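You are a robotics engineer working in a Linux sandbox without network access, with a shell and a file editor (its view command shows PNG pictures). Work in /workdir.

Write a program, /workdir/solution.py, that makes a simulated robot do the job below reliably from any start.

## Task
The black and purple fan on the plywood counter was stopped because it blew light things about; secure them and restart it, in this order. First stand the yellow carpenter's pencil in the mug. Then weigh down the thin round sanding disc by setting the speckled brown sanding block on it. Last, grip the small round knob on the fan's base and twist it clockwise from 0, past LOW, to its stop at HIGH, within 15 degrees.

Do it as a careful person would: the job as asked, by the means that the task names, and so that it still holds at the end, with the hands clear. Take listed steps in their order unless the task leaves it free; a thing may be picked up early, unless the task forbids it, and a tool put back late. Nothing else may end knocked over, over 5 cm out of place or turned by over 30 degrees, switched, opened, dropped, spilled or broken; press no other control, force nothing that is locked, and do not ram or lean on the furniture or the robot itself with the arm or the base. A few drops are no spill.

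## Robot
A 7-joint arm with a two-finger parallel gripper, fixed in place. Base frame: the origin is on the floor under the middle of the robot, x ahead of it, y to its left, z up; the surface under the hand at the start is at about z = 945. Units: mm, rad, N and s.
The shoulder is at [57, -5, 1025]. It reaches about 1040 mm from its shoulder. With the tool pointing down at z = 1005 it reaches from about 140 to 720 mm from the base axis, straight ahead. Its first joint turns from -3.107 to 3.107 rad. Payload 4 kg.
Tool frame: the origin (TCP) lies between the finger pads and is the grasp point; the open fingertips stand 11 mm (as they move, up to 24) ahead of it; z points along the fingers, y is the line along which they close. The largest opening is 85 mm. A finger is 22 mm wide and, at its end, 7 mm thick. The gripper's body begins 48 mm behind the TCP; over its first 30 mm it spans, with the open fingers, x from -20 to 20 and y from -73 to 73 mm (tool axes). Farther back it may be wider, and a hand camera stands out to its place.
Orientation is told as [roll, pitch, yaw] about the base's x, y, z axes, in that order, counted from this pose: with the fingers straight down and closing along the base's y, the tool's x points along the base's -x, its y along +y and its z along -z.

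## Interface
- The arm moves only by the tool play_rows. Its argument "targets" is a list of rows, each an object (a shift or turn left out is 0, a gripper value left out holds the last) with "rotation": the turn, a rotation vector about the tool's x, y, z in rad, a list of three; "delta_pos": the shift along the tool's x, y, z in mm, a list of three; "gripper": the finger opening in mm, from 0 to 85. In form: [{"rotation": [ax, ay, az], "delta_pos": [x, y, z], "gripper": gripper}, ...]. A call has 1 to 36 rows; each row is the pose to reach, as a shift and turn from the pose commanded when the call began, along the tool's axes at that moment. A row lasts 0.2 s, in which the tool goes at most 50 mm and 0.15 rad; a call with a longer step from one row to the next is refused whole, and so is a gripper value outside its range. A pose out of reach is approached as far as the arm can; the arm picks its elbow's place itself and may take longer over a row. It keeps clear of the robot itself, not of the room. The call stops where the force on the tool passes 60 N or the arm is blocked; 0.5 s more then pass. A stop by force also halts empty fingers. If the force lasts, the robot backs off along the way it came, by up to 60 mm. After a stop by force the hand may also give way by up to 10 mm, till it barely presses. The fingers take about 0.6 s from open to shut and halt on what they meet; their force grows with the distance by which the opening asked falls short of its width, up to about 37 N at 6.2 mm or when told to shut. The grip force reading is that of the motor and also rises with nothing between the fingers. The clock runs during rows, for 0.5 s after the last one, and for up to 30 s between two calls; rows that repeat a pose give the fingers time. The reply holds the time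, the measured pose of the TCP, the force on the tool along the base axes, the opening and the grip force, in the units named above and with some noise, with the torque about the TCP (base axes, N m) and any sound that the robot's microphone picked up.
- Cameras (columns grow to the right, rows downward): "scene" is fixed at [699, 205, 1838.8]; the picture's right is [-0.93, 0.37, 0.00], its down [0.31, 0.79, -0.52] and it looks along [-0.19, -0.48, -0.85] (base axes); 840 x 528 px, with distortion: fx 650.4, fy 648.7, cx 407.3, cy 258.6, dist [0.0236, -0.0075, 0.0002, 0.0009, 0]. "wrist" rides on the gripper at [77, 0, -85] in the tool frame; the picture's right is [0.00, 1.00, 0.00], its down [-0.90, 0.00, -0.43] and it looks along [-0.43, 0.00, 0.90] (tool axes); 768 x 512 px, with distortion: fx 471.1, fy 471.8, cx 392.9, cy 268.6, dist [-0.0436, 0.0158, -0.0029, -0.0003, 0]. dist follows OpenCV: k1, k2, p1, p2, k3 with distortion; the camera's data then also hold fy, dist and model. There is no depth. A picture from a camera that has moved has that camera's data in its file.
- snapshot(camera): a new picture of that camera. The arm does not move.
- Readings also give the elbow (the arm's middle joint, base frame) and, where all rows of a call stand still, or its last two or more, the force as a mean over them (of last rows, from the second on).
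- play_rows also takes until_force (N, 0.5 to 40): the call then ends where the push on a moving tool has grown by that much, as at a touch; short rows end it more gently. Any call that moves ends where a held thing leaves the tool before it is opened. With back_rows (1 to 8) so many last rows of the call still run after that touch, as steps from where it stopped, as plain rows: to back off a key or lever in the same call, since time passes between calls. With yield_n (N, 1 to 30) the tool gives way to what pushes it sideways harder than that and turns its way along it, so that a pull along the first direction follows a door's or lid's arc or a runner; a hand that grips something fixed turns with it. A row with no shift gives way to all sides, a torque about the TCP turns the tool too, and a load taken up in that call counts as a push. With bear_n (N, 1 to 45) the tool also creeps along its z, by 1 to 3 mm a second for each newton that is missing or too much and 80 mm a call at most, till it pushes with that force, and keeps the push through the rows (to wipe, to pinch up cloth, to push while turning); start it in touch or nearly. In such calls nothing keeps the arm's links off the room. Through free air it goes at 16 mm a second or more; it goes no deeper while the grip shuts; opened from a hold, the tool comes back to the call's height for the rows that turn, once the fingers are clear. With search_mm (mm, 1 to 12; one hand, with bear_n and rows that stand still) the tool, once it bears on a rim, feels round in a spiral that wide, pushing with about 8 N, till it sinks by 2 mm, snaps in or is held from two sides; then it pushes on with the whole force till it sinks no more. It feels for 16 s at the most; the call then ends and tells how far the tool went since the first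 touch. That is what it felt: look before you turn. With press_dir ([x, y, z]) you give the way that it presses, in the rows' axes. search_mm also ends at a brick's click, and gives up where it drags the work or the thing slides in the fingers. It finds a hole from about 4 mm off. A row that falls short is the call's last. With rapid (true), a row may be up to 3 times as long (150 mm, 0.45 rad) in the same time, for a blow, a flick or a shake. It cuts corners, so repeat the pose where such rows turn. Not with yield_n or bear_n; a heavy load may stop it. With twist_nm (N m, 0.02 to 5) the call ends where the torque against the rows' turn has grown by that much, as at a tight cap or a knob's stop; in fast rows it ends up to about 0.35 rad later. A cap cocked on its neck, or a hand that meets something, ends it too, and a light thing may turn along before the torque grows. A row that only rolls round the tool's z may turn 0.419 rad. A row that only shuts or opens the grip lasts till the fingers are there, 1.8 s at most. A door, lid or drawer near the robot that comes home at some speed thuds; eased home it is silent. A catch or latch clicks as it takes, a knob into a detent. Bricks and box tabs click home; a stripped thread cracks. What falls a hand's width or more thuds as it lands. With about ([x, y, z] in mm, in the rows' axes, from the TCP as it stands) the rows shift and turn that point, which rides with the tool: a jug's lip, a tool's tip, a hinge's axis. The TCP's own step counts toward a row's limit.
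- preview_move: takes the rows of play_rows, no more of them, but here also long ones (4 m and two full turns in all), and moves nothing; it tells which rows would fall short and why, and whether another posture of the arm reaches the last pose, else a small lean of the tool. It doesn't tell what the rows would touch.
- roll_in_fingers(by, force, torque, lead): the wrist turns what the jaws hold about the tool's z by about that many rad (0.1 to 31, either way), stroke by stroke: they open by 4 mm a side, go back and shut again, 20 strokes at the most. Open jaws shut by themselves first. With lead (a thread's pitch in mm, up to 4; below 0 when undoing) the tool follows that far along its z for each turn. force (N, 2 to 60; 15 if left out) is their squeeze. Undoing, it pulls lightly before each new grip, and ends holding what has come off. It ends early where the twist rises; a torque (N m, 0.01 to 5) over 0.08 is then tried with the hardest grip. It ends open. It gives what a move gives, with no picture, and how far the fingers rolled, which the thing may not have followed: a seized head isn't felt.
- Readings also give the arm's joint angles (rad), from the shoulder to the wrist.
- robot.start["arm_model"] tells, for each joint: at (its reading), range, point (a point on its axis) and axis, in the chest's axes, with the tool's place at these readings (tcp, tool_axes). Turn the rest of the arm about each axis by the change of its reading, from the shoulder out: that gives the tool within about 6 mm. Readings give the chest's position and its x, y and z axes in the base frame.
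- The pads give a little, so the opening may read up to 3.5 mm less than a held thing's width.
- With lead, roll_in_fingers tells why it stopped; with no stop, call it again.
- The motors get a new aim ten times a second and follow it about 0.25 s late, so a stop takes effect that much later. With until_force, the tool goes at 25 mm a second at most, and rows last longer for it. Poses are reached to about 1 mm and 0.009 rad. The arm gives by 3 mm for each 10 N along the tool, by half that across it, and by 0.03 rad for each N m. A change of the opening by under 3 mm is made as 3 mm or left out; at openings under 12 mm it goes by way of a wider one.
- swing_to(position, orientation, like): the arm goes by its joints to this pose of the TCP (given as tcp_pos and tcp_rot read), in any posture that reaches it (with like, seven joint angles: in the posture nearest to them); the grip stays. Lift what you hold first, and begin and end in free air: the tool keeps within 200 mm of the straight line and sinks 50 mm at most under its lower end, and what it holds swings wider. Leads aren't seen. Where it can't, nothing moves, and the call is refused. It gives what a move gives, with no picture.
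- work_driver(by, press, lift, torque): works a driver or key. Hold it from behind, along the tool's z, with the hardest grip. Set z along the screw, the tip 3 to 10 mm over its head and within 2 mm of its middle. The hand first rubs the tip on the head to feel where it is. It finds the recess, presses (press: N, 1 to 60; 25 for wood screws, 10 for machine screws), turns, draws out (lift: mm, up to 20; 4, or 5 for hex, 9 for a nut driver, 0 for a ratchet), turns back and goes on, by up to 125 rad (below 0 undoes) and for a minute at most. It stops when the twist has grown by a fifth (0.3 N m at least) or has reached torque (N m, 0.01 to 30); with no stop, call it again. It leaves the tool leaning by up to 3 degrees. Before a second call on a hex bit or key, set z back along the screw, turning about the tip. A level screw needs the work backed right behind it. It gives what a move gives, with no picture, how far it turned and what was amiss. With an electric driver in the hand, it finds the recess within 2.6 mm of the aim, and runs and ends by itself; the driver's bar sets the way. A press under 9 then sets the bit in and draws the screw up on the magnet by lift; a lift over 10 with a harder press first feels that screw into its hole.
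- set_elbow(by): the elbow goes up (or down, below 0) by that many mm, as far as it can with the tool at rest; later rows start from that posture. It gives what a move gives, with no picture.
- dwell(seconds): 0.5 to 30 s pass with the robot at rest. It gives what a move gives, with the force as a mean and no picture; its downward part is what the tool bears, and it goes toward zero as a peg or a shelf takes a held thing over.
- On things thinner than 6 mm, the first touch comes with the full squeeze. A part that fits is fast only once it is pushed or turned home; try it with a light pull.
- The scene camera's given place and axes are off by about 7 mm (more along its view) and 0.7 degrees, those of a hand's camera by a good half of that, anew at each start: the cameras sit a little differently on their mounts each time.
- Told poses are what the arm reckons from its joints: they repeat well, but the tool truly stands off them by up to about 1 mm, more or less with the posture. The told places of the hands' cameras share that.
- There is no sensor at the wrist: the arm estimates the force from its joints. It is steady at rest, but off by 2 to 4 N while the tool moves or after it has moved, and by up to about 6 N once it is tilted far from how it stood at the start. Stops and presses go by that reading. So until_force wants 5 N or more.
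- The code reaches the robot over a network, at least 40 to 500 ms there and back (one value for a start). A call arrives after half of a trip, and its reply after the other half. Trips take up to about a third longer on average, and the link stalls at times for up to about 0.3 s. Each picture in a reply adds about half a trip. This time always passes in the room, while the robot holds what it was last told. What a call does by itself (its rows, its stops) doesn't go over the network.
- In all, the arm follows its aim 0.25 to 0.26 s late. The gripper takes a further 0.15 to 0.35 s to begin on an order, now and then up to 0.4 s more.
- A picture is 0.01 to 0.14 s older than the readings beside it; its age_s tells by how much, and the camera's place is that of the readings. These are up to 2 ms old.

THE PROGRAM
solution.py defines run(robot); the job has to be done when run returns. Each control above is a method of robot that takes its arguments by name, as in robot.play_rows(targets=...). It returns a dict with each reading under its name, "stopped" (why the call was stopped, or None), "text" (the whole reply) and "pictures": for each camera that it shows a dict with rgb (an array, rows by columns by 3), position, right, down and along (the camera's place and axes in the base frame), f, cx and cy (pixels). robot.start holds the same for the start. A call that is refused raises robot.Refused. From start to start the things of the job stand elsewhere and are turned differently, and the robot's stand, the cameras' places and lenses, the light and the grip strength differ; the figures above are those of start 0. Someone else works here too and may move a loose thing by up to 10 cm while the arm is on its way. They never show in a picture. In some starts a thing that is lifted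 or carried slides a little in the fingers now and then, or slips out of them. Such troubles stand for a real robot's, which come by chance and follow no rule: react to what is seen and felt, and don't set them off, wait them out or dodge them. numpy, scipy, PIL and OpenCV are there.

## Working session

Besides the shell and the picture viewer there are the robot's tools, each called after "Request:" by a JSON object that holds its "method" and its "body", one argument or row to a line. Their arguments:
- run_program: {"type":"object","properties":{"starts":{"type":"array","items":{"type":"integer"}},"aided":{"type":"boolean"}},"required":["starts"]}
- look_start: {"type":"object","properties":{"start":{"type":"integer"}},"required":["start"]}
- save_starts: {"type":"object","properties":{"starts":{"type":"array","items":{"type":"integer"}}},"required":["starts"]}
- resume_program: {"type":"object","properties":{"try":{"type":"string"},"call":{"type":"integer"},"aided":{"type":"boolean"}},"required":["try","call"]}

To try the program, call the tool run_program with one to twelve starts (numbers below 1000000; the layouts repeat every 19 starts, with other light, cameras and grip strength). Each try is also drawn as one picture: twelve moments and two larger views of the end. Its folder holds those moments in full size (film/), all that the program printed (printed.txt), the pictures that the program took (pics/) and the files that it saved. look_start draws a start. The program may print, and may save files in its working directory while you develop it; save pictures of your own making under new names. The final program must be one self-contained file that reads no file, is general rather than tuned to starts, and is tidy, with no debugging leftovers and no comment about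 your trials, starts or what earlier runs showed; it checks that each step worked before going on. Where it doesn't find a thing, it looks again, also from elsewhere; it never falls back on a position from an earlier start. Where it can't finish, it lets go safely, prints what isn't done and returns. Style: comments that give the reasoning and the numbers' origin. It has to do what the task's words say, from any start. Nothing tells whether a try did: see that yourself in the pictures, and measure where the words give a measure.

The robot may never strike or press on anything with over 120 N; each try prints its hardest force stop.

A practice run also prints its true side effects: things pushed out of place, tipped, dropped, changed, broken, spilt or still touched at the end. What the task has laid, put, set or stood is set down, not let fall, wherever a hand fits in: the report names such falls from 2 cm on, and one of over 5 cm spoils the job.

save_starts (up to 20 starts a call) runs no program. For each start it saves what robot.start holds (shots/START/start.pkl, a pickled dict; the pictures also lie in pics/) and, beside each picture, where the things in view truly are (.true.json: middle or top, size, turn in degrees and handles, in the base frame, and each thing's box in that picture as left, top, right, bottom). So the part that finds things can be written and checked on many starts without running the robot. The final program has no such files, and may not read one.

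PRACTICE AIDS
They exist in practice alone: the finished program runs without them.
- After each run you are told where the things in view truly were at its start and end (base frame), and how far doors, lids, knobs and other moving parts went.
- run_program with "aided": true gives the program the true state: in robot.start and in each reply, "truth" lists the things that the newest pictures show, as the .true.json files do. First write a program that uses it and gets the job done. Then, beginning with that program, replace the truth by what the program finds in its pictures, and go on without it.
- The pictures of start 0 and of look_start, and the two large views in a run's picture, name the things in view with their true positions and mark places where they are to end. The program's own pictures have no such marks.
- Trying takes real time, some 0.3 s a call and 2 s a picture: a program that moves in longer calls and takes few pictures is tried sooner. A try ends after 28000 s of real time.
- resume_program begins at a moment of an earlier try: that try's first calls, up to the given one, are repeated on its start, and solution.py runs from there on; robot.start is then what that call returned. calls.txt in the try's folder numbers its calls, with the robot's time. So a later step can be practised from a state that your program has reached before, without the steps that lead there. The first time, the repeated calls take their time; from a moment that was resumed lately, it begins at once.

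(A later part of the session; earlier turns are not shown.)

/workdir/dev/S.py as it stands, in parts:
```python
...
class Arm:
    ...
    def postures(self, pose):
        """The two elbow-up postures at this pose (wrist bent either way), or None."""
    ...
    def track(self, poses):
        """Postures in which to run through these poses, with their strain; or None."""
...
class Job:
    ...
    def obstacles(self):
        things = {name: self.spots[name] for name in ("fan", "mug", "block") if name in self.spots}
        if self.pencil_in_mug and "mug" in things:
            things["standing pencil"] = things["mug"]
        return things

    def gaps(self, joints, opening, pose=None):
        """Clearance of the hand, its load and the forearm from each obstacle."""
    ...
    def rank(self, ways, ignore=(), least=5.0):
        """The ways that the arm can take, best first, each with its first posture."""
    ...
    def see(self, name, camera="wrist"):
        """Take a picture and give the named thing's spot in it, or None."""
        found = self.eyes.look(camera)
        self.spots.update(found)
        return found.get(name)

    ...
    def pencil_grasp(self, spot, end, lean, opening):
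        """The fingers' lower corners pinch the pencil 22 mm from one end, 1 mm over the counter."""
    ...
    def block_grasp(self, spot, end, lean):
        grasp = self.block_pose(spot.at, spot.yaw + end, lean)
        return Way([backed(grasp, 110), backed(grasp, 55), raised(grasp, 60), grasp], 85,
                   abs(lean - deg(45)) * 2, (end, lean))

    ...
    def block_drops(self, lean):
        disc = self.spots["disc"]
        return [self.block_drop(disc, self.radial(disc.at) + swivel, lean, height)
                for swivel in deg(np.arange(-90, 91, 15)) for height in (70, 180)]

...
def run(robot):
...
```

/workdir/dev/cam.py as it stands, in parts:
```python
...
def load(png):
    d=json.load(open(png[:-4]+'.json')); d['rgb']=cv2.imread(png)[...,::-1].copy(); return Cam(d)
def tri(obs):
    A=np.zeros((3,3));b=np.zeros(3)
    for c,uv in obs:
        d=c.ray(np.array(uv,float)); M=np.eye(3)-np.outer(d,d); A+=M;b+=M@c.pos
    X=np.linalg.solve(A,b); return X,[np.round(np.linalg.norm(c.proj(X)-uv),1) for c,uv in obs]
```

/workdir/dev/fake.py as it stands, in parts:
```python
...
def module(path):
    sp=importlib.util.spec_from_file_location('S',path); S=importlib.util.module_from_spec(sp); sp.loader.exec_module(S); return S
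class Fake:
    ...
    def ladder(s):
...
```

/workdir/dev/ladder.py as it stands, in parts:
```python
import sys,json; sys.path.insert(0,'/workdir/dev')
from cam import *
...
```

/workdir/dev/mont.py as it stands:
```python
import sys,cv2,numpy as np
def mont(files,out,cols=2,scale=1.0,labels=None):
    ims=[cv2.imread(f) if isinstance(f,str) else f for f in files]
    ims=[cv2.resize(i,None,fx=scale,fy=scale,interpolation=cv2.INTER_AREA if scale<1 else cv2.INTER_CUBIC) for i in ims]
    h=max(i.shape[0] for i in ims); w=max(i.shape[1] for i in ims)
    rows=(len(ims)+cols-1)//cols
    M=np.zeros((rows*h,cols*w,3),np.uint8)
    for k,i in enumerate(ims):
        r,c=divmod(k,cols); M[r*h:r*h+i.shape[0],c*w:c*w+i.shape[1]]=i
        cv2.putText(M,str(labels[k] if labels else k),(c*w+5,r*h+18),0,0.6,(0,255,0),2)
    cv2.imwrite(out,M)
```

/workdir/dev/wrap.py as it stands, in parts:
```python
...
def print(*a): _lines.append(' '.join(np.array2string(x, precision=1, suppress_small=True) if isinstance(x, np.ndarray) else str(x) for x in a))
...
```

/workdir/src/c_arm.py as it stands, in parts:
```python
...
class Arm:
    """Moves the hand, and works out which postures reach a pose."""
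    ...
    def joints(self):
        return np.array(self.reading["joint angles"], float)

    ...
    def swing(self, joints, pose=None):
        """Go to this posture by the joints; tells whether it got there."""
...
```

```bash
cd /workdir; cat > dev/plan_all.py <<'E'
import sys; sys.path.insert(0,'/workdir/dev')
from fake import *
import traceback
S=module('/workdir/dev/S.py')
for i in map(int,sys.argv[1:] or range(19)):
    L=[]; S.print=lambda *a: L.append(a[0][:-4]+' '+str(np.round(np.array(a[1],float)*(1 if 'knob' in a[0] else [57.3]*2+[1]*(len(a[1])-2))).astype(int).tolist())) if isinstance(a[0],str) and a[0].endswith('way') else None
    f=Fake(S,i); t=time.time()
    try: S.run(f)
    except Exception as e: L.append('FAIL '+traceback.format_exc().split('\n')[-5].strip()[-60:]+repr(e))
    print(i,L,'swings',f.swings,round(f.rad,1),'ladder',f.ladder(),round(time.time()-t,1),'s')
E
python3 dev/plan_all.py
```

```text
0 ['pencil [0, 25, 36]', 'drop [240, 10]', "FAIL ~~~~~~~~~~~~~~^^Unfinished('there is no room to grasp the block')"] swings 9 7.5 ladder (441, 0) 0.7 s
1 ['pencil [0, 42, 27]', 'drop [255, 10]', 'block [0, 45]', 'drop [14, 45, 70]', 'FAIL File "/workdir/dev/S.py", line 597, in turn_knobAttributeError("\'NoneType\' object has no attribute \'how\'")'] swings 14 16.1 ladder (293, 0) 4.8 s
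2 ['pencil [180, 42, 36]', 'drop [270, 10]', 'block [180, 45]', 'drop [27, 45, 70]', 'knob [14, -18, 75]'] swings 18 22.5 ladder (267, 1209) 2.9 s
3 ['pencil [180, 25, 36]', 'drop [255, 10]', 'block [0, 45]', 'drop [-32, 45, 70]', 'FAIL File "/workdir/dev/S.py", line 597, in turn_knobAttributeError("\'NoneType\' object has no attribute \'how\'")'] swings 13 18.1 ladder (293, 1390) 5.9 s
4 ['pencil [180, 42, 36]', 'drop [225, 10]', "FAIL ~~~~~~~~~~~~~~^^Unfinished('there is no room to grasp the block')"] swings 9 8.4 ladder (264, 0) 0.3 s
5 ['pencil [180, 33, 36]', 'drop [195, 10]', 'block [0, 38]', 'drop [-60, 38, 70]', 'knob [22, -22, 82]'] swings 17 14.5 ladder (341, 1226) 1.1 s
6 ['pencil [0, 25, 36]', 'drop [255, 10]', 'block [180, 45]', 'drop [-51, 45, 70]', 'FAIL File "/workdir/dev/S.py", line 597, in turn_knobAttributeError("\'NoneType\' object has no attribute \'how\'")'] swings 12 15.2 ladder (312, 0) 2.9 s
7 ['pencil [180, 42, 36]', 'drop [180, 10]', 'block [0, 30]', 'drop [107, 30, 70]', 'FAIL File "/workdir/dev/S.py", line 597, in turn_knobAttributeError("\'NoneType\' object has no attribute \'how\'")'] swings 14 9.2 ladder (298, 0) 1.3 s
8 ["FAIL ~~~~~~~~~~~~~~~^^Unfinished('there is no room to grasp the pencil')"] swings 2 3.3 ladder (357, 0) 0.1 s
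9 ['pencil [0, 25, 36]', 'drop [225, 10]', 'block [180, 15]', 'drop [-12, 15, 70]', 'knob [14, -8, 82]'] swings 18 14.6 ladder (331, 1440) 1.2 s
10 ['pencil [180, 25, 36]', 'drop [210, 18]', 'block [0, 45]', 'drop [-54, 45, 70]', 'knob [22, -22, 82]'] swings 18 19.1 ladder (334, 1192) 1.0 s
11 ['pencil [0, 42, 36]', 'drop [270, 10]', 'block [0, 45]', 'drop [42, 45, 70]', 'FAIL File "/workdir/dev/S.py", line 597, in turn_knobAttributeError("\'NoneType\' object has no attribute \'how\'")'] swings 12 15.2 ladder (216, 1387) 3.0 s
12 ['pencil [180, 42, 36]', 'drop [240, 10]', 'block [180, 45]', 'drop [48, 45, 70]', 'FAIL File "/workdir/dev/S.py", line 597, in turn_knobAttributeError("\'NoneType\' object has no attribute \'how\'")'] swings 15 15.2 ladder (354, 0) 2.9 s
13 ['pencil [0, 42, 36]', 'drop [255, 10]', 'block [0, 30]', 'drop [-44, 30, 70]', 'FAIL File "/workdir/dev/S.py", line 597, in turn_knobAttributeError("\'NoneType\' object has no attribute \'how\'")'] swings 13 13.4 ladder (308, 0) 3.2 s
14 ['pencil [0, 33, 36]', 'drop [225, 10]', 'block [0, 38]', 'drop [25, 38, 70]', 'knob [22, -22, 82]'] swings 18 15.5 ladder (227, 1250) 1.1 s
15 ['pencil [180, 42, 36]', 'drop [240, 10]', 'block [0, 0]', 'drop [-27, 0, 70]', 'FAIL File "/workdir/dev/S.py", line 597, in turn_knobAttributeError("\'NoneType\' object has no attribute \'how\'")'] swings 15 12.8 ladder (231, 0) 3.0 s
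16 ['pencil [0, 33, 36]', 'drop [255, 10]', 'block [180, 45]', 'drop [14, 45, 70]', 'knob [14, -18, 82]'] swings 17 22.2 ladder (296, 1388) 2.4 s
17 ['pencil [180, 42, 36]', 'drop [255, 10]', 'block [180, 45]', 'drop [38, 45, 70]', 'knob [14, -18, 75]'] swings 18 17.4 ladder (382, 1211) 1.7 s
18 ['pencil [0, 33, 36]', 'drop [195, 10]', 'block [180, 38]', 'drop [1, 38, 70]', 'knob [22, -22, 82]'] swings 17 22.6 ladder (314, 1211) 1.3 s
```

```bash
cd /workdir; python3 - <<'E'
import sys,json; sys.path.insert(0,'/workdir/dev')
from cam import *
from fake import *
def room(i,ang=0):
    c=load(f'shots/{i}/pics/000_scene.png'); k=np.array([o for o in json.load(open(f'shots/{i}/pics/000_scene.true.json'))['things'] if 'dial' in o['name']][0]['centre']); k[2]=0
    R=Rotation.from_euler('z',ang,degrees=True).as_matrix(); c.pos=(c.pos-k)@R; c.R=c.R@R; return c
print('cabinet corner',tri([(room(13),np.array([419,720-370])/.7),(room(17),np.array([1073-588,1087-740])/.7),(room(7,88),np.array([548,950-740])/.7)]))
L=lambda i: load(f'shots/{i}/pics/000_scene.png')
print('post foot',tri([(L(1),np.array([481,262])/.7),(L(2),np.array([1030-588,232])/.7),(L(13),np.array([57,662-370])/.7),(L(10),np.array([553,262])/.7),(L(9),np.array([1707-1176,1063-740])/.7)]))
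print('post top',tri([(L(1),np.array([572,98])/.7),(L(2),np.array([1135-588,48])/.7),(L(3),np.array([1666-1176,30])/.7)]))
S=module('/workdir/dev/S.py'); S.print=lambda *a:None
def why(j,ways,ignore=()):
    for w in ways:
        t=j.arm.track(w.poses)
        if t is None:
            b=[j.arm.postures(p) for p in w.poses]; print(np.round(w.how,2),'no track',[None if x is None else x[0].round(1).tolist() for x in (b[0],b[-1])])
        else: print(np.round(w.how,2),round(t[1],2),{n:round(min(j.gaps(q,w.opening,p)[n] for q,p in zip(t[0],w.poses))) for n in j.obstacles()})
f=Fake(S,8); j=S.Job(f); j.see('fan'); why(j,[j.pencil_grasp(j.spots['pencil'],e,l,36) for e in (0,np.pi) for l in (.44,.73)])
for i in (0,4):
    f=Fake(S,i); j=S.Job(f); j.see('fan'); j.pencil_in_mug=True; why(j,[j.block_grasp(j.spots['block'],e,l) for e in (0,np.pi) for l in (.26,.78)]); print([len(j.rank(j.block_drops(l),ignore=['block'])) for l in (0,.26,.52,.78)])
E
```

```text
cabinet corner (array([-284.42394717, -135.53375761, 1317.46213217]), [np.float64(39.3), np.float64(28.7), np.float64(19.0)])
post foot (array([-51.80265259, 168.37326164, 756.12159549]), [np.float64(13.1), np.float64(15.5), np.float64(3.8), np.float64(2.9), np.float64(10.7)])
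post top (array([-193.86819598,  120.48484283, 1287.72856994]), [np.float64(3.5), np.float64(2.8), np.float64(0.8)])
[ 0.    0.44 36.  ] no track [[-0.6, -0.2, 0.0, 2.1, 0.3, 0.9, -0.8], [-0.6, -0.0, 0.0, 2.2, 0.4, 0.6, -0.9]]
[ 0.    0.73 36.  ] no track [[-0.1, -0.3, 0.0, 2.4, 0.9, 0.9, -1.6], None]
[ 3.14  0.44 36.  ] no track [[-1.0, 0.8, 0.0, 0.8, -0.1, 2.0, 2.9], [-1.0, 0.7, 0.0, 1.2, -0.1, 1.7, 2.9]]
[ 3.14  0.73 36.  ] no track [None, [-1.0, 1.0, 0.0, 0.8, -0.1, 2.1, 2.9]]
[0.   0.26] 0.41 {'fan': 259, 'mug': 109, 'block': 11, 'standing pencil': 81}
[0.   0.78] 0.71 {'fan': 242, 'mug': 128, 'block': 11, 'standing pencil': 120}
[3.14 0.26] 0.2 {'fan': 263, 'mug': 89, 'block': 11, 'standing pencil': 58}
[3.14 0.78] 0.59 {'fan': 268, 'mug': 40, 'block': 11, 'standing pencil': -13}
[0, 0, 0, 0]
[0.   0.26] no track [None, None]
[0.   0.78] no track [None, None]
[3.14 0.26] 0.0 {'fan': 181, 'mug': 6, 'block': 11, 'standing pencil': 3}
[3.14 0.78] 0.79 {'fan': 191, 'mug': -18, 'block': 11, 'standing pencil': -57}
[0, 0, 3, 12]
```

```bash
cd /workdir; cat > dev/ex5.py <<'E'
def run(robot):
    a=Arm(robot)
    def sw(q):
        ok=a.swing(np.array(q,float)); print(q,ok,a.joints.round(2).tolist() if ok else '',a.reading['time'])
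    sw([-.8,.1,0,1.6,0,1.2,0])
    for q1 in (-.8,-.3,-1.3):
        for q in ([q1,-.1,0,1.8,0,.8,0],[q1,-.2,0,1.8,0,.8,0],[q1,-.35,0,1.82,0,.48,0],[q1,-.5,0,2.1,0,.5,0]):
            sw([q1,.1,0,1.6,0,1.2,0]); sw(q)
    sw([-.8,.1,0,1.8,0,.6,0]); sw([-.8,0,0,2.2,0,-.5,0]); sw([-.8,0,0,2.2,1.5,.9,0]);sw([-.8,0,0,2.0,-1.5,1.2,0])
E
cat src/a_base.py src/c_arm.py dev/ex5.py > solution.py
```

```text
(no output)
```

Request:
{"method": "run_program", "body": {
  "starts": [14],
  "aided": true
}}

```text
start 14: the program ran to its end; ended at 70 s after 29 calls; force stops 0; side effects: none; picture: runs/010_start14/film.png
truly, at the start (base frame, mm): carpenter pencil middle [427.0, -306.0, 948.0], turned -62.0 degrees; mug middle [767.0, 79.0, 992.0], turned 109.0 degrees; sanding block middle [677.0, -150.0, 960.0], turned -8.0 degrees; spare sanding disc middle [864.0, -76.0, 946.0], turned 167.0 degrees; jobsite fan speed dial middle [838.0, -512.0, 995.0], turned to 0.0 degrees (shut 0.0, open 120.0)
truly, at the end (base frame, mm): carpenter pencil middle [427.0, -306.0, 948.0], turned -62.0 degrees; mug middle [767.0, 79.0, 992.0], turned 109.0 degrees; sanding block middle [677.0, -150.0, 960.0], turned -8.0 degrees; spare sanding disc middle [864.0, -76.0, 946.0], turned 167.0 degrees; jobsite fan speed dial middle [838.0, -512.0, 995.0], turned to 0.0 degrees (shut 0.0, open 120.0)
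truly, parts that move: jobsite fan speed dial turns from 0 (shut) to 120 (open) degrees: 0 at the start, 0 to 0 on the way, 0 at the end
[-0.8, 0.1, 0, 1.6, 0, 1.2, 0] True [-0.72, 0.1, 0.09, 1.6, -0.01, 1.2, 0.01] 8.3
[-0.8, 0.1, 0, 1.6, 0, 1.2, 0] True [-0.72, 0.1, 0.09, 1.6, -0.01, 1.2, 0.01] 9.1
[-0.8, -0.1, 0, 1.8, 0, 0.8, 0] True [-0.71, -0.1, 0.08, 1.8, 0.02, 0.8, -0.02] 11.2
[-0.8, 0.1, 0, 1.6, 0, 1.2, 0] True [-0.71, 0.1, 0.1, 1.61, -0.01, 1.2, 0.01] 13.2
[-0.8, -0.2, 0, 1.8, 0, 0.8, 0] True [-0.78, -0.2, 0.01, 1.8, 0.01, 0.8, -0.01] 15.2
[-0.8, 0.1, 0, 1.6, 0, 1.2, 0] True [-0.76, 0.1, 0.04, 1.6, -0.0, 1.2, 0.0] 17.1
[-0.8, -0.35, 0, 1.82, 0, 0.48, 0] False  17.1
[-0.8, 0.1, 0, 1.6, 0, 1.2, 0] True [-0.76, 0.1, 0.04, 1.6, -0.0, 1.2, 0.0] 18.0
[-0.8, -0.5, 0, 2.1, 0, 0.5, 0] False  18.0
[-0.3, 0.1, 0, 1.6, 0, 1.2, 0] True [-0.36, 0.1, -0.07, 1.6, 0.02, 1.2, -0.02] 20.2
[-0.3, -0.1, 0, 1.8, 0, 0.8, 0] True [-0.37, -0.1, -0.06, 1.8, -0.02, 0.8, 0.01] 22.1
[-0.3, 0.1, 0, 1.6, 0, 1.2, 0] True [-0.35, 0.1, -0.06, 1.6, 0.01, 1.2, -0.02] 24.1
[-0.3, -0.2, 0, 1.8, 0, 0.8, 0] True [-0.29, -0.2, 0.0, 1.8, 0.01, 0.8, -0.01] 26.0
[-0.3, 0.1, 0, 1.6, 0, 1.2, 0] True [-0.28, 0.1, 0.02, 1.6, 0.0, 1.2, -0.0] 28.0
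[-0.3, -0.35, 0, 1.82, 0, 0.48, 0] True [-0.28, -0.35, 0.01, 1.82, 0.02, 0.49, -0.02] 30.8
[-0.3, 0.1, 0, 1.6, 0, 1.2, 0] True [-0.26, 0.1, 0.04, 1.6, -0.0, 1.2, 0.0] 33.7
[-0.3, -0.5, 0, 2.1, 0, 0.5, 0] True [-0.3, -0.5, -0.0, 2.1, 0.01, 0.5, -0.01] 36.5
[-1.3, 0.1, 0, 1.6, 0, 1.2, 0] True [-1.26, 0.1, 0.04, 1.6, -0.0, 1.21, 0.0] 39.8
[-1.3, -0.1, 0, 1.8, 0, 0.8, 0] True [-1.25, -0.1, 0.04, 1.8, 0.02, 0.8, -0.02] 41.7
[-1.3, 0.1, 0, 1.6, 0, 1.2, 0] True [-1.24, 0.1, 0.06, 1.6, -0.01, 1.2, 0.0] 43.7
[-1.3, -0.2, 0, 1.8, 0, 0.8, 0] True [-1.33, -0.2, -0.02, 1.8, -0.01, 0.8, 0.01] 45.6
[-1.3, 0.1, 0, 1.6, 0, 1.2, 0] True [-1.3, 0.1, 0.0, 1.6, 0.0, 1.2, 0.0] 47.6
[-1.3, -0.35, 0, 1.82, 0, 0.48, 0] False  47.6
[-1.3, 0.1, 0, 1.6, 0, 1.2, 0] True [-1.3, 0.1, 0.0, 1.6, 0.0, 1.2, 0.0] 48.6
[-1.3, -0.5, 0, 2.1, 0, 0.5, 0] False  48.6
[-0.8, 0.1, 0, 1.8, 0, 0.6, 0] True [-0.88, 0.1, -0.09, 1.8, 0.02, 0.6, -0.02] 51.2
[-0.8, 0, 0, 2.2, 0, -0.5, 0] True [-0.83, 0.0, -0.03, 2.2, 0.0, -0.5, -0.0] 55.2
[-0.8, 0, 0, 2.2, 1.5, 0.9, 0] True [-0.84, 0.0, -0.04, 2.2, 1.51, 0.9, -0.01] 61.0
[-0.8, 0, 0, 2.0, -1.5, 1.2, 0] True [-0.68, -0.0, 0.12, 2.0, -1.5, 1.2, 0.0] 70.4
```

```bash
cd /workdir; cat > dev/logs.py <<'E'
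import sys,glob,pickle; sys.path.insert(0,'/workdir/dev')
import numpy as np,cv2
from mont import mont
def pics(run):
    out=[]
    for n,(name,kw,r) in enumerate(pickle.load(open(f'{run}/log.pkl','rb'))):
        for c,p in r.get('pictures',{}).items():
            p=dict(p); p['rgb']=cv2.imdecode(p['png'],1); out.append((n,c,p,r))
    return out
if __name__=='__main__':
    run=sorted(glob.glob('/workdir/runs/*'+sys.argv[1]))[-1]; P=pics(run)
    if len(sys.argv)>3: P=[p for p in P if p[0] in map(int,sys.argv[3].split(','))]
    else: P=[p for p in P if p[1]=='wrist'][1:]
    s=float(sys.argv[2]); mont([p[2]['rgb'][...,::-1] for p in P],'/workdir/dev/m1.png',min(len(P),int(1900/(768*s))),s,[p[0] for p in P])
E
python3 dev/logs.py 009_start3 0.48
```

```text
(no output)
```

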